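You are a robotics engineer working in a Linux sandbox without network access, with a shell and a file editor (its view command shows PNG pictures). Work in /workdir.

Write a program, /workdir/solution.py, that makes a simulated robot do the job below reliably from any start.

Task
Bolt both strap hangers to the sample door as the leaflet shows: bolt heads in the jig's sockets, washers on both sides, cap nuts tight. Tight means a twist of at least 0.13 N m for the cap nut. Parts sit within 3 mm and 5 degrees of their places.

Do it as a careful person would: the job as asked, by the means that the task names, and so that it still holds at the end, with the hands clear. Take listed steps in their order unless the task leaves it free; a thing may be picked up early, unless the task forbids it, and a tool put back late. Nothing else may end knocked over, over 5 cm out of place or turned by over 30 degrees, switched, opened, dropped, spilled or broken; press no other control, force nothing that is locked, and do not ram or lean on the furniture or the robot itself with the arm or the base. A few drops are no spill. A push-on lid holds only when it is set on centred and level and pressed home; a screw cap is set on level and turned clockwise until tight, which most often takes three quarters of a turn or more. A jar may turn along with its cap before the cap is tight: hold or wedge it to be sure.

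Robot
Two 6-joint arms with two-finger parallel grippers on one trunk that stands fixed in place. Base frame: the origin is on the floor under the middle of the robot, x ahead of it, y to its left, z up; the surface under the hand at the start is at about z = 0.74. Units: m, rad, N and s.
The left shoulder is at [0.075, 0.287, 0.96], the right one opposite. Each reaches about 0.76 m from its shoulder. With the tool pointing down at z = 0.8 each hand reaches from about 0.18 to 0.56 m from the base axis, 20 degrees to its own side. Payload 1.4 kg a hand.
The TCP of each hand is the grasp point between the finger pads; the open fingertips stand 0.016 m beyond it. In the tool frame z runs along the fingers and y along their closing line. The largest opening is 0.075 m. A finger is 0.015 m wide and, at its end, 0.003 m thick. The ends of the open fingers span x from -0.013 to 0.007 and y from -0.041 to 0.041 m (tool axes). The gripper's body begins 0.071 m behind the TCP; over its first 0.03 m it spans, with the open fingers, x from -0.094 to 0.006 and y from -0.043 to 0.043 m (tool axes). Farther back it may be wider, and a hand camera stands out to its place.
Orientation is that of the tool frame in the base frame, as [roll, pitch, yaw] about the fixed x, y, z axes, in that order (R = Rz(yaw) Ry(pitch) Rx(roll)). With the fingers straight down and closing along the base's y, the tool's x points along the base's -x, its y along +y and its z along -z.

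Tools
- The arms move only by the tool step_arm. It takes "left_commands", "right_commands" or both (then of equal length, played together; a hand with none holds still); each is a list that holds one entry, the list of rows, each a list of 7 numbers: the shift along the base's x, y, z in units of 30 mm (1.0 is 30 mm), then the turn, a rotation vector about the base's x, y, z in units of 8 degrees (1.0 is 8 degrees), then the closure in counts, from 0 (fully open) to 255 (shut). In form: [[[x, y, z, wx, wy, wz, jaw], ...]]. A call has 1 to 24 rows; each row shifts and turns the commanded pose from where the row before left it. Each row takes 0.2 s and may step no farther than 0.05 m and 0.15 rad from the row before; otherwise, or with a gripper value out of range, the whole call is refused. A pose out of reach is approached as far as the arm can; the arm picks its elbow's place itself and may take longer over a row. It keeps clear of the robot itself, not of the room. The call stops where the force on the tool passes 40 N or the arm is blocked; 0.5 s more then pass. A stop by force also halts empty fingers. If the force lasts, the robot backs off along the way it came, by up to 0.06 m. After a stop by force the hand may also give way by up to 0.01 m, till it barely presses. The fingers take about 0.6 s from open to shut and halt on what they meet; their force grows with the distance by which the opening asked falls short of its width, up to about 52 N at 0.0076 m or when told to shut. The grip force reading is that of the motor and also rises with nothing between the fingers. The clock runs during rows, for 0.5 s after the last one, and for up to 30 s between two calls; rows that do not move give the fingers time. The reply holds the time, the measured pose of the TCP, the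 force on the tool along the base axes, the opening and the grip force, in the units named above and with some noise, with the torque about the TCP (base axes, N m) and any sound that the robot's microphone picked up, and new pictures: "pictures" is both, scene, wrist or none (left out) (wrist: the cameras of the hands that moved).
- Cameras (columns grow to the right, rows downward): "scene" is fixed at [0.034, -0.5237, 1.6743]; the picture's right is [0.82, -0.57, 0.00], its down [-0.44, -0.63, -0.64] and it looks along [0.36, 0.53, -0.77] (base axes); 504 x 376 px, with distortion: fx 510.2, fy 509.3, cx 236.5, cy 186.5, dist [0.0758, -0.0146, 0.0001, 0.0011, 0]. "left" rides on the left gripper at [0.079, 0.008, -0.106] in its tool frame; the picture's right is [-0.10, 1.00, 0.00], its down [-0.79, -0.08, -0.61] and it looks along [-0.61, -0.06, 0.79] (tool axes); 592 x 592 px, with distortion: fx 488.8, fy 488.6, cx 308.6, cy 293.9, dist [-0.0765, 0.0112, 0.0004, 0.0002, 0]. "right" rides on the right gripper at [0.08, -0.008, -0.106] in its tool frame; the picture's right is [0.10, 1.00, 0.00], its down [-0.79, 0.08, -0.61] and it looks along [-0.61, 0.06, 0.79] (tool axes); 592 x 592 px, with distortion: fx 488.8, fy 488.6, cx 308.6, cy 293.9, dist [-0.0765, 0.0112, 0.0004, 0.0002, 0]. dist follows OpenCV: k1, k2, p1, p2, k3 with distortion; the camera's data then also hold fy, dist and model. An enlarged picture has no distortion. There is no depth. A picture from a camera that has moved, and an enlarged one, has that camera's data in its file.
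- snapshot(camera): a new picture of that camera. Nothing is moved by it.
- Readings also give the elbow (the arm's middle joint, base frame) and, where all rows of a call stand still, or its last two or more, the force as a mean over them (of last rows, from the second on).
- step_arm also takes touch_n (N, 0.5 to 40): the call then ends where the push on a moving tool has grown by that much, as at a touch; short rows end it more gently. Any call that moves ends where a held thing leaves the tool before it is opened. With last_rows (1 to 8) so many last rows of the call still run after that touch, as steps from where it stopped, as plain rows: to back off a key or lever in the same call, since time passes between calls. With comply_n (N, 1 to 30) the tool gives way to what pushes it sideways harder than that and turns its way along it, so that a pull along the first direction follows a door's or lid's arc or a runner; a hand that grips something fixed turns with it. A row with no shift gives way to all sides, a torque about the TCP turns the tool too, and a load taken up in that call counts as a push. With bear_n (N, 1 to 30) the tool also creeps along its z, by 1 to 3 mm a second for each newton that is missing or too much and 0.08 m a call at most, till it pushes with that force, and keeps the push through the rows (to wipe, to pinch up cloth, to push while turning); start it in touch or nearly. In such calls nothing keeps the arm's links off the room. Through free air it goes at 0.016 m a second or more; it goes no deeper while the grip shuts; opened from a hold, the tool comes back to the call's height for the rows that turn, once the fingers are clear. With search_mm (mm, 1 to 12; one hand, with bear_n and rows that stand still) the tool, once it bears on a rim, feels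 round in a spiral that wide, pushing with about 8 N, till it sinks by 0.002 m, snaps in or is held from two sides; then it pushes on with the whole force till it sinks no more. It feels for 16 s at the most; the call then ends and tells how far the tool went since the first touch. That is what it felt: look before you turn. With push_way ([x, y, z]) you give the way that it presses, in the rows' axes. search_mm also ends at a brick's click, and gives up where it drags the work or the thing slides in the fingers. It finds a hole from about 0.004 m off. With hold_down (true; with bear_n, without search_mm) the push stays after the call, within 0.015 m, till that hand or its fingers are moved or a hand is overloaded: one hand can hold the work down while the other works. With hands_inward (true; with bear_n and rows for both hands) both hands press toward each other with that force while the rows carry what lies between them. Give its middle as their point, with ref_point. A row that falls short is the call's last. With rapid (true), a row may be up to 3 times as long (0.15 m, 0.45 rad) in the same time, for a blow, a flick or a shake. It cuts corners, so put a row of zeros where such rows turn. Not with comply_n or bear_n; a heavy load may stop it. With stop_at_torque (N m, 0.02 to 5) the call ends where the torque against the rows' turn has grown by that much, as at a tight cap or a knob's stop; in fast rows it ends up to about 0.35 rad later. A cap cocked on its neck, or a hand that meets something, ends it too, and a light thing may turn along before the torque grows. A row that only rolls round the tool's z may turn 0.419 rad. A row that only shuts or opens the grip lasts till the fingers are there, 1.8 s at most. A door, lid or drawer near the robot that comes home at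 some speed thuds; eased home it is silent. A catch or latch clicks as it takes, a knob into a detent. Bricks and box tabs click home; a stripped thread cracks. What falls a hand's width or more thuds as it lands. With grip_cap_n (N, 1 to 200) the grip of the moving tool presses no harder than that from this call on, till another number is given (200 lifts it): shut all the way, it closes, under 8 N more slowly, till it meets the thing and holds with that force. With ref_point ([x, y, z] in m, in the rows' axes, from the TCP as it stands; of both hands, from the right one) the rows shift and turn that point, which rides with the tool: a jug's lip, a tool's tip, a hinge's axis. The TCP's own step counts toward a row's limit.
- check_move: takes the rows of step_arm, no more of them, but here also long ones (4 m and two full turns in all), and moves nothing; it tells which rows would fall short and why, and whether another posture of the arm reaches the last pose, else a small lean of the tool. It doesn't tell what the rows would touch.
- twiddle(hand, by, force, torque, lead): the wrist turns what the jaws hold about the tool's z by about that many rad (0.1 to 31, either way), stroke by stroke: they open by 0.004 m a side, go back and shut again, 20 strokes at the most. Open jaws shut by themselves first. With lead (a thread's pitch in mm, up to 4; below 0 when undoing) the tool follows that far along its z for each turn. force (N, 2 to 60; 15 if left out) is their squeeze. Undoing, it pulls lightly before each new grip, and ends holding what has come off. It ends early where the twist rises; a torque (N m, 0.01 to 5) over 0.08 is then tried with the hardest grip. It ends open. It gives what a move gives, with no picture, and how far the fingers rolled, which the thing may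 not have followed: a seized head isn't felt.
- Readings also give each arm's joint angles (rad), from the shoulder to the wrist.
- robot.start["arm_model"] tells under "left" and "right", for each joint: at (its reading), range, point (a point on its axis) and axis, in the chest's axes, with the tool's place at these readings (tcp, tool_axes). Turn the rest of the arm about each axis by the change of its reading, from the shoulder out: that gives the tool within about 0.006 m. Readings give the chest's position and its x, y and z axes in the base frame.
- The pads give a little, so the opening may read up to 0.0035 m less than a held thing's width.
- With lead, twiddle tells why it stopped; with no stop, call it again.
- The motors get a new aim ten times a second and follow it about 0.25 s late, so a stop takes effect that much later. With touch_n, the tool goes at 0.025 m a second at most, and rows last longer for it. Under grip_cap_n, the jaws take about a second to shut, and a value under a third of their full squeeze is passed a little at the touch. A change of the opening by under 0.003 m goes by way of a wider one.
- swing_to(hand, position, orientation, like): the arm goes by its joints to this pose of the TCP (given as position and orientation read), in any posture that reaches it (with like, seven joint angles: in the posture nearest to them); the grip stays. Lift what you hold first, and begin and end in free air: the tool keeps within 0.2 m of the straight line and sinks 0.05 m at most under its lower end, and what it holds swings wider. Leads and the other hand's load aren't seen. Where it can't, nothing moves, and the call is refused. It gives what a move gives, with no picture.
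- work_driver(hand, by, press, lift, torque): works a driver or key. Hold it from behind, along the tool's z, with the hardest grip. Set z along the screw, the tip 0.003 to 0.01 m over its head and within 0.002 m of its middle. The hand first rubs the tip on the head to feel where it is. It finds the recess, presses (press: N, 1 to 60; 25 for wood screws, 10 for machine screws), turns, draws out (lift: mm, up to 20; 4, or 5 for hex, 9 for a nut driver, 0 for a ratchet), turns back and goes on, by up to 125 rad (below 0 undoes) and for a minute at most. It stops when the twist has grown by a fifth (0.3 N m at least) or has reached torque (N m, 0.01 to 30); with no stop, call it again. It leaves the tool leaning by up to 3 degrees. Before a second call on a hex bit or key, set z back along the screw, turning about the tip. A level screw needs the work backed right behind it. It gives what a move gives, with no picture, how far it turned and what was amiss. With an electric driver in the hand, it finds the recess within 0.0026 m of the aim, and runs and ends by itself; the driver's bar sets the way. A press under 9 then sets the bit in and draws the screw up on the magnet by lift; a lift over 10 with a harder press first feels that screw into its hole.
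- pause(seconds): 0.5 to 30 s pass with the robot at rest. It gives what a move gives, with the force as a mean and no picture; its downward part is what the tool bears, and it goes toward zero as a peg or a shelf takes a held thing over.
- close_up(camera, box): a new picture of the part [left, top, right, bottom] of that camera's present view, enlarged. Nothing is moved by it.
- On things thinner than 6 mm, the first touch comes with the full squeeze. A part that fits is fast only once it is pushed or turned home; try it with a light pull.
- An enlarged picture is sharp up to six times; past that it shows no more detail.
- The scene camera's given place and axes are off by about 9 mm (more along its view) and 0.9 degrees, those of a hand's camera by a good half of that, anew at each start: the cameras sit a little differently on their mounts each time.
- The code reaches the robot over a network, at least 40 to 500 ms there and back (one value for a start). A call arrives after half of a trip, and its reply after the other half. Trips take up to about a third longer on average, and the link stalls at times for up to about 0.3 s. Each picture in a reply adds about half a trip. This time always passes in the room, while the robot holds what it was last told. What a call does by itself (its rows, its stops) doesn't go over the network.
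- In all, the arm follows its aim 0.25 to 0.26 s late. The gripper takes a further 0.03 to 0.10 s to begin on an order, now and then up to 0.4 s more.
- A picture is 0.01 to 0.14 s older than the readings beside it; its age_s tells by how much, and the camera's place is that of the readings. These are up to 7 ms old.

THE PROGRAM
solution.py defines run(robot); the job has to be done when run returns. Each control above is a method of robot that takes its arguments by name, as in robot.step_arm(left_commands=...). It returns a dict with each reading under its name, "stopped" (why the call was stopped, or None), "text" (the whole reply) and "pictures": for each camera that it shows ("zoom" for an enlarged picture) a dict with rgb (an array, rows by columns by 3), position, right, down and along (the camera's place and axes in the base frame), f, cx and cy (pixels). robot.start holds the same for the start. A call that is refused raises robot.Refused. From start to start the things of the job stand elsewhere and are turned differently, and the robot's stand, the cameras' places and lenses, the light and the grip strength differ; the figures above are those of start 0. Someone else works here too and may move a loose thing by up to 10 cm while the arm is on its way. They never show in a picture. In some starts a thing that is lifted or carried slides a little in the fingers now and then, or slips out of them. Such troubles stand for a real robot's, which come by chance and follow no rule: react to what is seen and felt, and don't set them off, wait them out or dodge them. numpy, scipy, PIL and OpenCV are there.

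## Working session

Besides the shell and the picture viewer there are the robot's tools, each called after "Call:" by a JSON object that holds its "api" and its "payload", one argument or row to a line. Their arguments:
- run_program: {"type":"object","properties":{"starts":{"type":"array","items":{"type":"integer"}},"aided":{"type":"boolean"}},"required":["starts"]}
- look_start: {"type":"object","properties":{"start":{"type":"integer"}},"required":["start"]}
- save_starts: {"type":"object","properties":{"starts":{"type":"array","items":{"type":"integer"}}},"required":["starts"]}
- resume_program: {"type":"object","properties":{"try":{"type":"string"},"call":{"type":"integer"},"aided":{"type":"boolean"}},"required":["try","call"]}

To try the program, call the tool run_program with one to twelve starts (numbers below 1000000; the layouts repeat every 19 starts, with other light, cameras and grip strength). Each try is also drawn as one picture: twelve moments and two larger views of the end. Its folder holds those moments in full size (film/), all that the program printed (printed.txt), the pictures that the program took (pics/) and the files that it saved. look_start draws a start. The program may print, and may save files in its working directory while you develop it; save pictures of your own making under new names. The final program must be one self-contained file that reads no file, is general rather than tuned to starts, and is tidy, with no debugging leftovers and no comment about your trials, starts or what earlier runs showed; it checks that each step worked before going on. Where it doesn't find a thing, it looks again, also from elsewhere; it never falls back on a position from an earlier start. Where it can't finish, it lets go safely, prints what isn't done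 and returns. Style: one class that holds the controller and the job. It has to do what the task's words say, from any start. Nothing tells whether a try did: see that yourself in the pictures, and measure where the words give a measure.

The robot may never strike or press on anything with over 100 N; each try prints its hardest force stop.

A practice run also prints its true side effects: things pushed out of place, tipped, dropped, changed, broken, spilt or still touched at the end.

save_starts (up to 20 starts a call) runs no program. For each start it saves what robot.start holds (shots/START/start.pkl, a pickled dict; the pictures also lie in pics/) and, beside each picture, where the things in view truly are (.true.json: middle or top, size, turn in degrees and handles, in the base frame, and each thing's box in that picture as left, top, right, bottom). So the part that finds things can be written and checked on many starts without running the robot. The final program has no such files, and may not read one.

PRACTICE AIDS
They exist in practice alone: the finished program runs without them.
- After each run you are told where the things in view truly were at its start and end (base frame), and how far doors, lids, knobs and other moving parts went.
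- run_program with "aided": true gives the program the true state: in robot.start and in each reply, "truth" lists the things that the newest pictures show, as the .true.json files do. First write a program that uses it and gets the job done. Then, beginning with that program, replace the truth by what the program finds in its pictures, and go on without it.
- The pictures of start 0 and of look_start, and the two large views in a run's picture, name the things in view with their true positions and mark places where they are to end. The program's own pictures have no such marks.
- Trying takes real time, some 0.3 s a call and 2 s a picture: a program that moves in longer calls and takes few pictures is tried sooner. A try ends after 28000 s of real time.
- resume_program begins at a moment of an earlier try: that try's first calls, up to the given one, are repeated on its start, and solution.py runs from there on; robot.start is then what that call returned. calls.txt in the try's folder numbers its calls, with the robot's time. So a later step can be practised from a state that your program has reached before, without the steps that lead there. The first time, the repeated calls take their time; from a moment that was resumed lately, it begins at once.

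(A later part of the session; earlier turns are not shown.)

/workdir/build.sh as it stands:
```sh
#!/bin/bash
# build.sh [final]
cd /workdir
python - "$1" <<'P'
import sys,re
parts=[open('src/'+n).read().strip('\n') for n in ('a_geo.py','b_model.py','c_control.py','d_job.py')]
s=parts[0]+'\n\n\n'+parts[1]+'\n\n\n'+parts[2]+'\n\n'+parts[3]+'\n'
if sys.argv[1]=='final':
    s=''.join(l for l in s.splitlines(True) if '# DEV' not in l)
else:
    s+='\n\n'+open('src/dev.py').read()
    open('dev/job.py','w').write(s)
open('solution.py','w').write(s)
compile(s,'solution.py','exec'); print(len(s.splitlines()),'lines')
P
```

```bash
cd /workdir && cat src/c_control.py
```

```text
class HangerJob:
    """The estimate of the scene, the control of both arms, and the job itself."""

    def __init__(self, robot):
        self.robot = robot
        self.covariance = np.zeros((0, 0))
        self.things = []
        self.left, self.right = self.new_arm("left", 1), self.new_arm("right", -1)
        self.overview = self.new_camera("scene", None, spread(7, 12, 0.7, 0.7))
        self.table = self.new_thing("table")
        self.assume(self.table, flat(z=TABLE_Z), np.zeros(6))
        self.jig, self.board, self.door = map(self.new_thing, ("jig", "board", "door"))
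        self.hangers, self.bolts, self.washers, self.nuts = (
            [self.new_thing(kind) for _ in range(count)]
            for kind, count in (("hanger", 2), ("bolt", 4), ("washer", 8), ("nut", 4)))

    # ------------------------------------------------------------ the estimate

    def new_errors(self, spreads):
        first = len(self.covariance)
        self.covariance = np.pad(self.covariance, (0, len(spreads)))
        self.covariance[first:, first:] = np.diag(spreads ** 2)
        return slice(first, first + len(spreads))

    def new_thing(self, kind, solids=()):
        thing = Record(slot=self.new_errors(np.zeros(6)), kind=kind, solids=SHAPES.get(kind, solids),
                       pose=None, holder=None, fitted=False)
        self.things.append(thing)
        return thing

    def new_camera(self, name, arm, spreads):
        camera = self.new_thing(name)
        camera.lens = read_picture(self.robot.start["pictures"][name])
        camera.mount = camera.lens.read
        if arm:
            model = self.robot.start["arm_model"][name]
            axes = Rotation.from_matrix(np.transpose(model["tool_axes"])).as_matrix()
            camera.mount = inverse(raised(pose(model["tcp"], axes), arm.base[2, 3])) @ camera.lens.read
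        self.attach(camera, arm, camera.mount, spreads)
        return camera

    def new_arm(self, name, side):
        arm = Record(name=name, side=side, base=flat(0.06, 0.3 * side, 0.96), held=None, load=NO_LOAD,
                     slot=self.new_errors(ERROR_SPREADS), errors=np.zeros(len(ERROR_SPREADS)),
                     slack=np.zeros(6), stiction=np.zeros((2, 6)), opening=0.075, gap=0.075)
        arm.errors[SAG] = USUAL_SAG
        arm.joints = self.joints_in(self.robot.start, arm)
        arm.aim = chain(arm.base, arm.joints)[0]
        arm.camera = self.new_camera(name, arm, spread(4.5, 5.5, 0.45, 0.45))
        arm.fingers = [self.new_thing("finger", finger(way)) for way in (-1, 1)]
        self.attach(self.new_thing("hand", HAND), arm, np.eye(4), np.zeros(6))
        self.set_fingers(arm)
        return arm

    def attach(self, thing, holder, T, spreads):
        """Gives a thing a pose on its holder, with an error of its own."""
        thing.pose, thing.holder = T, holder
        self.covariance[thing.slot] = self.covariance[:, thing.slot] = 0
        self.doubt(thing, spreads)

    def doubt(self, thing, spreads, pivot=(0, 0, 0)):
        about = twist_map(pose(pivot))
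        self.covariance[thing.slot, thing.slot] += about * spreads ** 2 @ about.T

    def assume(self, thing, T, spreads, like=None, holder=None):
        """Takes a thing to be at T, as wrongly as another thing and by the spreads on top of that."""
        tool, tool_effect = self.locate_tool(holder)
        rows = twist_map(inverse(T)) @ ((self.locate(like)[1] if like else 0) - tool_effect)
        shared = rows @ self.covariance
        self.covariance[thing.slot], self.covariance[:, thing.slot] = shared, shared.T
        self.covariance[thing.slot, thing.slot] = shared @ rows.T + np.diag(spreads ** 2)
        thing.pose, thing.holder = inverse(tool) @ T, holder

    def set_fingers(self, arm):
        for thing, way in zip(arm.fingers, (-1, 1)):
            self.attach(thing, arm, flat(y=way * arm.gap / 2), spread(0.25, 0.25, 0.25, 0.25))

    def true_chain(self, arm, joints):
        """Where the tool and the joints truly are, by the estimate, when the joints read so."""
        errors = arm.errors
        sag = errors[SAG] * gravity_torques(arm.base, joints, arm.load)
        tool, frames = chain(arm.base @ pose(*errors[BASE].reshape(2, 3)),
                             joints + arm.slack + errors[OFFSET] + errors[PLAY] + sag)
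        return tool @ pose(*(errors[WRIST] + errors[DRIFT]).reshape(2, 3)), frames

    def locate_tool(self, arm):
        """The tool's pose and its motion for each error; the base frame's where there is no arm."""
        effect = np.zeros((6, len(self.covariance)))
        if arm is None:
            return np.eye(4), effect
        tool, frames = self.true_chain(arm, arm.joints)
        turns = jacobian(frames, np.zeros(3))
        effect[:, arm.slot] = np.c_[turns, turns, turns * gravity_torques(arm.base, arm.joints, arm.load),
                                    twist_map(arm.base), twist_map(tool), twist_map(tool)]
        return tool, effect

    def locate(self, thing):
        tool, effect = self.locate_tool(thing.holder)
        effect[:, thing.slot] = twist_map(tool @ thing.pose)
        return tool @ thing.pose, effect

    def tool(self, arm):
        return self.true_chain(arm, arm.joints)[0]

    def where(self, thing):
        return self.tool(thing.holder) @ thing.pose if thing.holder else thing.pose

    def correct(self, change):
        for arm in (self.left, self.right):
            arm.errors = arm.errors + change[arm.slot]
        for thing in self.things:
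            if thing.pose is not None:
                thing.pose = thing.pose @ pose(*change[thing.slot].reshape(2, 3))

    def belief(self):
        return (self.covariance.copy(), self.left.errors, self.right.errors,
                [(thing.pose, thing.holder) for thing in self.things])

    def restore(self, belief):
        self.covariance, self.left.errors, self.right.errors = belief[0].copy(), belief[1], belief[2]
        for thing, state in zip(self.things, belief[3]):
            thing.pose, thing.holder = state

    def age(self, arm, steps):
        """Follows the joints' backlash through a motion, and forgets the errors that don't last."""
        for step in steps:
            arm.slack = np.clip(arm.slack - step, -BACKLASH, BACKLASH)
        travel = np.abs(steps).sum(0)
        kept = np.ones(len(ERROR_SPREADS))
        kept[PLAY] = np.exp(-(travel + 0.05 * travel.sum()) / (10 * MRAD))
        kept[DRIFT] = np.exp(-norm(travel) / 0.6)
        arm.errors = arm.errors * kept
        self.covariance[arm.slot] *= kept[:, None]
        self.covariance[:, arm.slot] *= kept
        self.covariance[arm.slot, arm.slot] += np.diag((1 - kept ** 2) * ERROR_SPREADS ** 2)

    # ------------------------------------------------------------ seeing

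    def photograph(self, camera, point=None, width=None):
        """A picture, enlarged so that it shows that width around a point if one is given."""
        lens, zoom = camera.lens, 1
        if width:
            seen = apply(inverse(self.where(camera)), point)
            zoom = min(6, lens.size.min() * seen[2] / (width * lens.focal[0]))
        if zoom > 1.2:
            half = lens.size / zoom / 2
            middle = np.clip(project(lens, seen), half, lens.size - half)
            corners = [float(v) for v in np.r_[middle - half, middle + half]]
            data = self.robot.close_up(camera=camera.kind, box=corners)["pictures"]["zoom"]
        else:
            data = self.robot.snapshot(camera=camera.kind)["pictures"][camera.kind]
        picture = read_picture(data)
        picture.camera, arm = camera, camera.holder
        if arm:
            arm.joints = refined(arm.base, arm.joints, picture.read @ inverse(camera.mount), 0.15 * MRAD)
        return picture

    def scene(self, camera, group=()):
        """All known things as the camera has them, those of the group first."""
        view = inverse(self.where(camera))
        others = [t for t in self.things if t.solids and t.pose is not None and t not in group]
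        return bodies(view, [(thing, self.where(thing)) for thing in [*group, *others]], len(group))

    def match(self, picture, group, slack=25, needed=0.4):
        """Corrects the estimate by a group's edges if the needed share shows; gives the surplus, or 0."""
        before, camera = self.belief(), picture.camera
        marks = outline(picture, self.scene(camera, group))
        group = [thing for index, thing in enumerate(group) if (marks.owner == index).sum() >= 8]
        total = np.zeros(len(self.covariance))
        for reach in (0, 8, 4):
            marks = outline(picture, self.scene(camera, group))
            if len(marks.owner) < 8:
                surplus = 0.0
                break
            view, view_effect = self.locate(camera)
            effect = np.concatenate([twist_map(inverse(view)) @ (self.locate(t)[1] - view_effect) for t in group])
            gain = self.covariance @ effect.T
            covariance = effect @ gain
            blocks = {i: slice(6 * i, 6 * i + 6) for i in np.unique(marks.owner)}
            for index, block in blocks.items():
                covariance[block, block] += match_limits(picture, marks.points[marks.owner == index])
            if reach:
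                edges, widths = edge_candidates(picture, marks, reach), np.geomspace(reach / 2, reach / 6, 6)
            else:
                block = blocks[np.bincount(marks.owner).argmax()]
                motion = rough_match(picture, marks, covariance[block, block], slack)
                offsets = (marks.across * (marks.motion @ motion)).sum(1)[:, None]
                edges, widths = (offsets, np.ones_like(offsets)), (100, 20, 5, 2)
            pull, information, weights = fine_match(marks, *edges, covariance, effect @ total, widths)
            self.correct(gain @ pull - total)
            total, surplus = gain @ pull, (weights - needed).sum()
            picture.marks, picture.weights = marks, weights  # DEV
        if surplus <= 0:
            self.restore(before)
            return 0.0
        self.covariance -= gain @ np.linalg.solve(np.eye(len(pull)) + information @ covariance, information @ gain.T)
        self.covariance = (self.covariance + self.covariance.T) / 2
        return surplus

    def take_bearings(self, picture, without=()):
        """Matches the hand's own fingers and all that stands still."""
        if picture.camera.holder:
            self.match(picture, picture.camera.holder.fingers)
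        self.match(picture, [t for t in self.things if t.solids and t.pose is not None
                             and not t.holder and t not in without], slack=40, needed=0.3)

    def look(self, camera, *sought, at=None, width=None):
        """Takes a picture and tells whether each of the sought things is near where it should be."""
        picture = self.photograph(camera, at, width)
        self.take_bearings(picture, sought)
        return all([self.match(picture, [thing]) for thing in sought])

    def best_guess(self, picture, group, guesses, slack=8, needed=0.52):
        """Keeps the guess, of several that each set the group's poses, that matches best."""
        before = best = self.belief()
        most = 0.0
        for guess in guesses:
            self.restore(before)
            guess()
            surplus = self.match(picture, group, slack, needed)
            if surplus > most:
                best, most = self.belief(), surplus
        self.restore(best)
        return most

    def likely_poses(self, picture, thing, centre, radius, lies, count=6):
        """The poses, each one of the lies shifted to near the centre, at which the picture looks most like the thing."""
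        size = max(norm(piece.corners[:, :2]).max() for piece in thing.solids)
        cell, height = np.clip(size / 45, 1 * MM, 3 * MM), FACE_HEIGHTS[thing.kind] * MM
        view = inverse(self.where(picture.camera))

        def pixels_around(middle, half):
            steps = np.arange(-int(half / cell), int(half / cell) + 1) * cell
            points = middle + np.stack(np.broadcast_arrays(steps[:, None], steps, 0.0), -1)
            return points, project(picture, apply(view, points + height * UP))

        def drawn(scene, pixels):
            _, colour, owner = cast(scene, rays_through(picture, pixels.reshape(-1, 2)))
            return colour.reshape(*pixels.shape[:2], 3), owner.reshape(pixels.shape[:2])

        points, pixels = pixels_around(centre, radius + size)
        valid = in_frame(picture, pixels) & (drawn([b for b in self.scene(picture.camera) if b.of_robot], pixels)[1] < 0)
        allowed = norm(points - centre) < radius
        if not (valid & allowed).any():
            return []
        middle = points[valid & allowed].mean(0)
        for other in self.things:
            if other.kind == thing.kind and other is not thing and other.pose is not None:
                allowed &= norm(points[..., :2] - self.where(other)[:2, 3]) > np.clip(size / 3, 15 * MM, None)
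        image = relief(sample(cv2.GaussianBlur(picture.rgb, (0, 0), 1), pixels), valid, 0.3 * size / cell + 4)
        pixels, found = pixels_around(middle, 1.15 * size + 25 * MM)[1], []
        for lie in lies:
            T = shifted(lie, middle)
            placed = [(self.table, self.table.pose), (thing, T)] + [(t, T @ at) for t, at in self.riders(thing)]
            colour = drawn(bodies(view, placed), pixels)[0]
            pattern = relief(colour, np.ones(colour.shape[:2], bool), 0.3 * size / cell + 4)
            score = likeness(image, valid, cv2.GaussianBlur(pattern, (0, 0), 1)) * allowed
            peaks = (score == cv2.dilate(score, np.ones((11, 11)))) & (score > 0.25)
            found += [(value, shifted(lie, point)) for value, point in zip(score[peaks], points[peaks])]
        poses = []
        for _, T in sorted(found, key=lambda item: -item[0]):
            if len(poses) < count and all(norm(T[:3, 3] - other[:3, 3]) > 6 * cell for other in poses):
                poses.append(T)
        return poses

    def riders(self, thing):
        """The parts that come on the board, and their places on it."""
        if thing is not self.board:
            return []
        places = ([(85, y, 8) for y in COLUMNS] + [(x, y, 21) for x, y in PEGS] + [(-85, y, 12) for y in COLUMNS])
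        return [(part, flat(*np.array(place) * MM))
                for part, place in zip(self.bolts + self.washers + self.nuts, places)]

    def find(self, picture, thing, centre, radius, yaws, askew=0.0):
        """Searches a picture for a thing that lies on the bench within a radius of the centre."""
        def lay(T):
            self.assume(thing, T, spread(40, 0.15 + 3 * askew, 0.08 + askew, 10))
            for part, at in self.riders(thing):
                self.assume(part, T @ at, spread(0.5, 0.1, 0.2, 0.1), like=thing)

        group = [thing] + [part for part, _ in self.riders(thing)]
        poses = [T for rest in RESTS.get(thing.kind, [np.eye(4)]) for T in self.likely_poses(
            picture, thing, np.r_[centre[:2], TABLE_Z], radius, [flat(yaw=yaw) @ rest for yaw in yaws])]
        return self.best_guess(picture, group, [partial(lay, T) for T in poses])

    # ------------------------------------------------------------ moving

    @staticmethod
    def joints_in(reply, arm):
        angles = np.array(reply[arm.name + "_joint angles"])[[0, 1, 3, 4, 5, 6]] - (0, 0, 0, 0, np.pi / 2, 0)
        joints = angles * np.array([-arm.side, 1, 1, 1, -arm.side, -arm.side])
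        read = pose(reply[arm.name + "_position"],
                    Rotation.from_euler("xyz", reply[arm.name + "_orientation"]).as_matrix())
        return refined(arm.base, joints, read, 0.4 * MRAD)

    def friction(self, arm, joints):
        """The aim at which the joints rest with no push either way, and the lead that moves them."""
        torques = gravity_torques(arm.base, joints, arm.load)
        carried = torques - gravity_torques(arm.base, joints, NO_LOAD)
        return joints - DROOP_PER_LOAD * torques - carried / STIFFNESS, LEAD + LEAD_PER_LOAD * np.abs(torques)

    def play(self, arm, aims, openings=None, steps=None, **options):
        """Sends the joints' aims, one a row, and takes in the readings."""
        rows = []
        for joints, opening in zip(aims, [arm.opening] * len(aims) if openings is None else openings):
            aim = chain(arm.base, joints)[0]
            row = difference(aim, arm.aim) / np.repeat([30 * MM, 8 * DEG], 3)
            rows.append([*map(float, row), float(np.clip(255 * (1 - opening / 0.075), 0, 255))])
            arm.aim, arm.aimed, arm.opening = aim, joints, opening
        for first in range(0, len(rows), 24):
            reply = self.robot.step_arm(**{arm.name + "_commands": [rows[first:first + 24]]}, rapid=True, **options)
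            if reply["stopped"]:
                break
        joints, gap = self.joints_in(reply, arm), reply[arm.name + "_finger_gap"]
        self.age(arm, [joints - arm.joints] if steps is None else steps)
        arm.joints = joints
        if abs(gap - arm.gap) > 0.25 * MM:
            arm.gap = gap
            self.set_fingers(arm)
        if reply["stopped"]:
            arm.aim, arm.aimed = chain(arm.base, joints)[0], joints
            if "stop_at_torque" not in options:
                raise RuntimeError(f"the {arm.name} arm was stopped: {reply['stopped']}")
        return reply

    def swing(self, arm, goal):
        """Goes to a pose as read; from then on the arm's aim is known exactly."""
        angles = Rotation.from_matrix(goal[:3, :3]).as_euler("xyz")
        reply = self.robot.swing_to(hand=arm.name, position=goal[:3, 3].tolist(), orientation=angles.tolist())
        joints = self.joints_in(reply, arm)
        self.age(arm, [joints - arm.joints])
        arm.joints, arm.aimed, arm.aim = joints, joints, goal
        return reply

    def solve(self, arm, goal, joints):
        for _ in range(25):
            moved = np.clip(joints + joint_step(*self.true_chain(arm, joints), goal), LOWEST, HIGHEST)
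            if np.abs(moved - joints).max() < 0.1 * MRAD:
                break
            joints = moved
        return moved

    def follow(self, arm, poses, opening=None, **options):
        """Takes the tool through poses, a row each, with every joint's aim leading it by its friction."""
        path = [arm.joints]
        for goal in poses:
            joints = self.solve(arm, goal, path[-1])
            path += list(np.linspace(path[-1], joints, int(np.abs(joints - path[-1]).max() / 0.2) + 2)[1:])
        steps, aims = np.diff(path, axis=0), []
        if opening is not None:
            arm.opening, aims = opening, [arm.aimed]
        for joints, step in zip(path[1:], steps):
            rest, lead = self.friction(arm, joints)
            aims.append(rest + lead * np.clip(step / (0.2 * MRAD), -1, 1))
        self.last_path = path  # DEV
        return self.play(arm, aims + [aims[-1], rest], steps=steps, **options)

    def move(self, arm, *goals, pace=1.0, **options):
        """Straight lines to each goal in turn, starting and ending softly."""
        poses = [self.tool(arm)]
        for goal in goals:
            start, way = poses[-1], difference(goal, poses[-1])
            rows = int(max(norm(way[:3]) / 0.035, norm(way[3:]) / 0.1) / pace) + 2
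            poses += [advanced(start, way * share) for share in eased(rows)]
        return self.follow(arm, poses[1:], **options)

    def pulse(self, arm, turns):
        """Turns joints by a little: by a short push past their friction, or else by a held one."""
        rest, lead = self.friction(arm, arm.joints)
        before, ways, sizes = arm.joints, np.sign(turns), np.abs(turns)
        learnt = (ways > 0).astype(int), np.arange(6)
        lead = lead + arm.stiction[learnt]
        short = sizes < 9 * MRAD
        push = ways * (lead + np.where(short, PULSE_START + sizes / PULSE_GAIN, sizes))
        held = [] if short.all() else [rest + np.where(short, 0, ways * (lead + sizes * k)) for k in (0.4, 0.8, 1)]
        self.play(arm, held + [rest + push, rest])
        lacking = np.clip(sizes - ways * (arm.joints - before), -3 * MRAD, 3 * MRAD)
        arm.stiction[learnt] += np.where(short & (sizes > 0), 0.25 * lacking / PULSE_GAIN, 0)
        arm.stiction = np.clip(arm.stiction, -8 * MRAD, 10 * MRAD)

    def sinking(self, arm, point):
        """How a point on the tool moves for each metre that the shoulder alone lowers it."""
        way = jacobian(self.true_chain(arm, arm.joints)[1], point)[:, 1]
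        return way / -way[2]

    def trim(self, arm, on_tool, goal, tolerance, tries=10):
        """Pulses a pose on the tool to the line along which the shoulder would lower it to the goal."""
        for count in range(tries + 1):
            tool, frames = self.true_chain(arm, arm.joints)
            T = tool @ on_tool
            measure = np.eye(6)
            measure[:2, 2] = self.sinking(arm, T[:3, 3])[:2]
            measure /= tolerance[:, None]
            miss = measure @ difference(goal, T)
            if max(norm(miss[:2]), np.abs(miss).max()) < 1 or count == tries:
                return count
            self.pulse(arm, cheapest_turns(measure @ jacobian(frames, T[:3, 3]), miss))

    def lower(self, arm, depth, plumb=False):
        """Lowers the tool by the shoulder, and the wrist if plumb; what it meets, it presses only lightly.

        Where the tool stays short, the push is tried a little harder. Gives how far it stayed short.
        """
        level = self.tool(arm)[2, 3] - depth
        for extra in np.array([0, 6, 12]) * MRAD:
            rest, lead = self.friction(arm, arm.joints)
            tool, frames = self.true_chain(arm, arm.joints)
            effect = (frames[0, :3, :3].T @ jacobian(frames, tool[:3, 3])[:3])[[0, 2]]
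            turns = np.array([0, 1, 0, -plumb * effect[0, 1] / effect[0, 3], 0, 0])
            turns *= (level - tool[2, 3]) / (effect[1] @ turns)
            lead[1] += extra
            aims = [rest + np.sign(turns) * lead + turns * share for share in (0.3, 0.7, 1, 1)]
            self.play(arm, aims + [rest + turns])
            if self.tool(arm)[2, 3] < level + 1.8 * MM:
                break
        return self.tool(arm)[2, 3] - level

    def set_jaws(self, arm, opening, rows=3, **options):
        """Moves the fingers, while the arm's aim comes round to what its load asks for."""
        aims = np.linspace(arm.aimed, self.friction(arm, arm.joints)[0], rows + 1)
        openings = np.linspace(arm.opening, opening, rows + 1)
        self.play(arm, [*aims[1:], aims[-1]], [*openings[1:], opening], **options)
```

```bash
cd /workdir && cat src/b_model.py
```

```text
# ---------------------------------------------------------------- the things, in millimetres

BLACK, BRASS, GREY = (26, 24, 26), (135, 98, 20), (112, 112, 116)
WOOD, DARK_WOOD, BENCH = (180, 146, 105), (58, 47, 42), (135, 115, 90)
GRIPPER, SHADE, STRAP = (45, 40, 36), (28, 26, 24), (48, 47, 50)
TABLE_Z = 0.74
SOCKETS = [(30, -100), (-30, -100), (30, 100), (-30, 100)]
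COLUMNS = (72, 24, -24, -72)
PEGS = [(x, y) for x in (25, -30) for y in COLUMNS]
HANDLE_POSTS = [(-68, 0), (68, 0)]
AXLE = (110.3, 0)
DOME = [(8.1, 12.3)] + [(8.1 * np.cos(a), 12.6 + 7.7 * np.sin(a)) for a in np.arange(0, 90, 16) * DEG]

SHAPES = {
    "table": [box((-2000, 2000), (-2000, 2000), (-50, 0), BENCH, outlined=False)],
    "jig": [box((-144.8, 134.8), (-134.8, 134.8), (0, 10.9), GREY),
            box((-134.9, -115.3), (-119.9, 119.9), (12, 16), WOOD),
            *[box((92.5, 127.9), (y - 17.8, y + 17.8), (12, 22), WOOD) for y in (-100, 100)],
            *[lathe([(12.4, 12), (12.4, 22.9)], BRASS, at=at,
                    holes=[hexagon([(15.1, 21.85), (17.2, 22.9)], at=at),
                           hexagon([(15.1, 17.9), (15.1, 21.85)], at=at)]) for at in SOCKETS]],
    "board": [box((-110, 110), (-95, 95), (0, 12), WOOD,
                  holes=[lathe([(9, 8), (9, 12)], at=(85, y)) for y in COLUMNS]),
              *[lathe([(13.5, 12), (8, 21)], SHADE, at=at, sides=12, outlined=False) for at in PEGS],
              *[lathe([(3.5, 21), (3.5, 24)], WOOD, at=at, sides=12, outlined=False) for at in PEGS]],
    "bolt": [hexagon([(14.3, 0.9), (14.3, 4.9)], BLACK, faces=[(7.14, 0), (7.14, 5.8)]),
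             lathe([(4.62, 5.8), (4.45, 42.5), (2.45, 43.55), (0.3, 44)], BLACK)],
    "washer": [lathe([(12.44, 0), (12.44, 2.5)], BLACK, holes=[lathe([(5.26, 0), (5.26, 2.5)])])],
    "nut": [hexagon([(17.47, 0.95), (17.47, 11.2)], BLACK, faces=[(8.7, 0), (8.7, 12.3)]),
            lathe(DOME, BLACK, sides=20)],
    "door": [box((-100, 100), (-130, 130), (0, 27.5), DARK_WOOD,
                 holes=[box((-50, 50), (-70, 70), (17.5, 27.5)),
                        *[lathe([(5.66, 0), (5.66, 27.5)], at=(x + 45, y)) for x, y in SOCKETS]]),
             box((-79.5, 79.5), (-6.1, 6.1), (47.8, 59.5), (40, 40, 40)),
             *[lathe([(5.8, 27.5), (5.8, 47.8)], BLACK, at=at) for at in HANDLE_POSTS]],
    "hanger": [box((-50, 126), (-16.1, 16.1), (0, 4.35), STRAP,
                   holes=[lathe([(5.55, 0), (5.55, 4.35)], at=(x, 0)) for x in (-30, 30)]),
               lathe([(27.9, -22), (27.9, -18.5)], BLACK, at=AXLE, sides=40),
               lathe([(21, -18.5), (21, -8.5)], BLACK, at=AXLE, outlined=False),
               lathe([(27.9, -8.5), (27.9, -5.5)], STRAP, at=AXLE, sides=40),
               hexagon([(13.4, 4.35), (13.4, 10.6)], STRAP, at=AXLE)],
    "shadow": [box((-50, 126), (-17, 17), (0, 0.1), SHADE, outlined=False)],
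}
FACE_HEIGHTS = {"jig": 12, "board": 20, "door": 27.5, "hanger": 22, "bolt": 4, "washer": 2, "nut": 10}
# The heavy things' weights and centres.
LOADS = {"door": (6.5, np.array([0, 0, 18]) * MM), "hanger": (5.2, np.array([82, 0, -7]) * MM)}
NO_LOAD = (0.0, np.zeros(3))
# A hanger stands level on its wheel, or tips over onto its end.
ON_WHEEL = flat(z=22 * MM)
ON_END = pose((-50 * MM, 0, 0), (0, -9.4 * DEG, 0)) @ flat(50 * MM)
RESTS = {"hanger": [ON_WHEEL, ON_END]}


def bodies(view, placed, outlined=0):
    """Things at poses as a camera has them, the first ones outlined, and the hangers' shadows."""
    def body(solids, T, **marks):
        return Record(solids=solids, pose=view @ T, up=T[2, :3], **marks)

    return ([body(thing.solids, T, outlined=index < outlined, of_robot=thing.kind in ("finger", "hand"))
             for index, (thing, T) in enumerate(placed)]
            + [body(SHAPES["shadow"], flat(*T[:2, 3], TABLE_Z, yaw_of(T)), outlined=False, of_robot=False)
               for thing, T in placed if thing.kind == "hanger"])


# ---------------------------------------------------------------- the arms

def finger(side):
    """A finger in the tool's frame with its pad at y = 0, from (z, farthest x, thickness) cuts."""
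    cuts = [(16, -5.5, 2.7), (-12, -26.4, 7.7), (-35, -48, 21), (-58, -94, 32)]
    return [solid([(x, y, z) for z, far, thick in pair for x in (7, far) for y in (0, side * thick)],
                  GRIPPER, outlined=pair[0] == cuts[0]) for pair in zip(cuts, cuts[1:])]


HAND = [box((-94, 9), (-70, 70), (-100, -60), GRIPPER, outlined=False),
        box((-90, -10), (-36, 36), (-200, -100), GRIPPER, outlined=False)]
FINGERTIP = np.array([7, 0, 16]) * MM
TOOL_DOWN = np.diag([-1.0, 1.0, -1.0])

AXES = np.eye(3)[[2, 1, 1, 1, 0, 2]]
LINKS = np.array([(20, 0, 0), (0, 0, 264), (-60, 0, 245), (0, 0, 74), (0, 0, 0), (44, 0, 166.3)]) * MM
LINK_WEIGHTS = np.array([0, 13.7, 9.8, 4.4, 3.4, 6.4])
LINK_CENTRES = np.array([(0, 0, 0), (0, 0, 130), (-50, 0, 120), (0, 0, 60), (0, 0, 10), (10, 0, 70)]) * MM
LOWEST = np.array([-2.4, -1.45, 0.40, -1.50, -1.50, -2.02])
HIGHEST = np.array([2.4, 2.0, 2.95, 1.50, 1.50, 2.02])
STIFFNESS = np.array([80.0, 80.0, 80.0, 10.0, 10.0, 10.0])

# How far a joint's aim has to lead it before it moves: alone, and for each N m that it carries.
LEAD = np.array([8, 6, 7, 11, 12, 12]) * MRAD
LEAD_PER_LOAD = np.array([0, 1.7, 1.7, 14, 14, 14]) * MRAD
DROOP_PER_LOAD = np.array([0, 0.2, 0.4, 3, 3, 3]) * MRAD
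# A pulse of one row moves a joint by PULSE_GAIN times what it has beyond its lead and PULSE_START.
PULSE_START = np.array([7, 15, 8, 2.5, 5.5, 3.5]) * MRAD
PULSE_GAIN = np.array([0.44, 0.7, 0.75, 0.43, 0.42, 0.4])
PULSE_SCATTER = np.array([1.5, 2.2, 3.5, 1.0, 0.8, 1.0]) * MRAD
BACKLASH = np.array([2.3, 0, 0, 0, 1.1, 1.0]) * MRAD

# The errors of an arm's readings that are estimated, with their first values and spreads.
OFFSET, PLAY, SAG, BASE, WRIST, DRIFT = (slice(6 * k, 6 * k + 6) for k in range(6))
USUAL_SAG = np.array([0, 1, 0.5, 9, 12, 0]) * MRAD
ERROR_SPREADS = np.r_[np.array([12, 12, 15, 45, 45, 45]) * MRAD,
                      np.array([1.6, 0.4, 0.4, 0.7, 1.2, 1.2]) * MRAD,
                      np.array([0.01, 0.6, 1, 4, 8, 3]) * MRAD,
                      spread(5, 4, 0.6, 0.2), spread(1.5, 1.5, 0.2, 0.1), spread(0.3, 0.3, 0.12, 0.12)]


def chain(base, joints):
    """The tool's pose and each joint's frame."""
    frames, T = [], base
    for axis, angle, link in zip(AXES, joints, LINKS):
        T = T @ pose(rotation=axis * angle)
        frames.append(T)
        T = shifted(T, T[:3, :3] @ link)
    return T, np.array(frames)


def jacobian(frames, point):
    """Shift of a point that rides on the tool, and the tool's turn, for a turn of each joint."""
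    axes = np.einsum("jab,jb->ja", frames[:, :3, :3], AXES)
    return np.c_[np.cross(axes, point - frames[:, :3, 3]), axes].T


def gravity_torques(base, joints, load):
    """What the arm's own weight and a load in its hand put on each joint."""
    tool, frames = chain(base, joints)
    centres = np.einsum("jab,jb->ja", frames[:, :3, :3], LINK_CENTRES) + frames[:, :3, 3]
    weights = np.cumsum(LINK_WEIGHTS[::-1])[::-1]
    middles = np.cumsum((centres * LINK_WEIGHTS[:, None])[::-1], 0)[::-1] / weights[:, None]
    return -jacobian(frames, middles)[2] * weights - jacobian(frames, apply(tool, load[1]))[2] * load[0]


def joint_step(tool, frames, goal):
    """The turn of the joints that brings the tool nearer to a goal."""
    weights = np.array([1, 1, 1, 0.25, 0.25, 0.25])
    effect = jacobian(frames, tool[:3, 3]) * weights[:, None]
    step = np.linalg.solve(effect.T @ effect + 1e-5 * np.eye(6), effect.T @ (weights * difference(goal, tool)))
    return step / max(1, np.abs(step).max() / 0.3)


def refined(base, joints, read, turn_noise):
    """Joint angles, which read coarsely, improved by a reading of the tool's pose."""
    tool, frames = chain(base, joints)
    weights = 0.7 * MRAD / np.repeat([0.25 * MM, turn_noise], 3)
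    effect = jacobian(frames, tool[:3, 3]) * weights[:, None]
    return joints + np.linalg.solve(effect.T @ effect + np.eye(6), effect.T @ (weights * difference(read, tool)))


def cheapest_turns(effect, miss):
    """The turns of as few joints as pay, each turn being uncertain, that take out a miss."""
    best, least = np.zeros(6), np.inf
    for choice in range(1, 64):
        used = np.flatnonzero(choice >> np.arange(6) & 1)
        part = effect[:, used]
        power = (part ** 2).sum(0)
        turns = np.linalg.solve(part.T @ part + np.diag(0.02 * power), part.T @ miss)
        cost = ((miss - part @ turns) ** 2).sum() + power @ (PULSE_SCATTER[used] ** 2 + 0.02 * turns ** 2)
        if cost < least:
            best, least = np.zeros(6), cost
            best[used] = turns
    return best


def grip_pose(point, yaw, lean):
    """The tool, leaning out along yaw, with the lowest corner of its pads just short of a point."""
    rotation = turn((0, 0, yaw)) @ turn((0, -lean, 0)) @ TOOL_DOWN
    corner = np.asarray(point) - 2 * MM * np.array([np.cos(yaw), np.sin(yaw), 0])
    return pose(corner - rotation @ FINGERTIP, rotation)




# ---------------------------------------------------------------- the plan

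TRAVEL_Z = 0.87
PITCH = 1.59 * MM
# For each kind of thing: its width in the jaws, and the height of the pads' lowest corner on it.
GRIP_WIDTHS = {"bolt": 8.9 * MM, "washer": 24.9 * MM, "nut": 17.5 * MM, "door": 12.2 * MM, "hanger": 32.2 * MM}
GRIP_POINTS = {"bolt": (0, 0, 27), "washer": (0, 0, -2.5), "nut": (0, 0, 4), "door": (0, 0, 42), "hanger": (45, 0, -2.5)}
# Heights in the jig.
SOCKET_FLOOR, SOCKET_RIM, HEAD_TOP, BOLT_TIP = 17.9 * MM, 22.9 * MM, 23.6 * MM, 61.9 * MM
DOOR_SEAT, DOOR_TOP, STRAP_TOP, WASHER_TOP = 16.2 * MM, 44.2 * MM, 48.6 * MM, 51.1 * MM
```

```bash
cd /workdir && df -h . | tail -1 && du -sh runs tmp && ./build.sh
```

```text
/dev/vda        252G   21G   61G  25% /
11G	runs
8.3G	tmp
1564 lines
```

```bash
cd /workdir && rm -rf tmp/m_start* && du -sh runs/* | sort -h | tail -20
```

```text
82M	runs/008_start12
82M	runs/008_start7
82M	runs/012_start0
93M	runs/014_start5
94M	runs/013_start2
223M	runs/013_start12
314M	runs/012_start12
314M	runs/014_start12
327M	runs/015_start3
352M	runs/010_start1
377M	runs/014_start2
378M	runs/010_start0
481M	runs/010_start2
519M	runs/014_start0
570M	runs/013_start0
676M	runs/015_start12
713M	runs/015_start2
724M	runs/013_start1
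1.5G	runs/015_start0
2.2G	runs/015_start1
```

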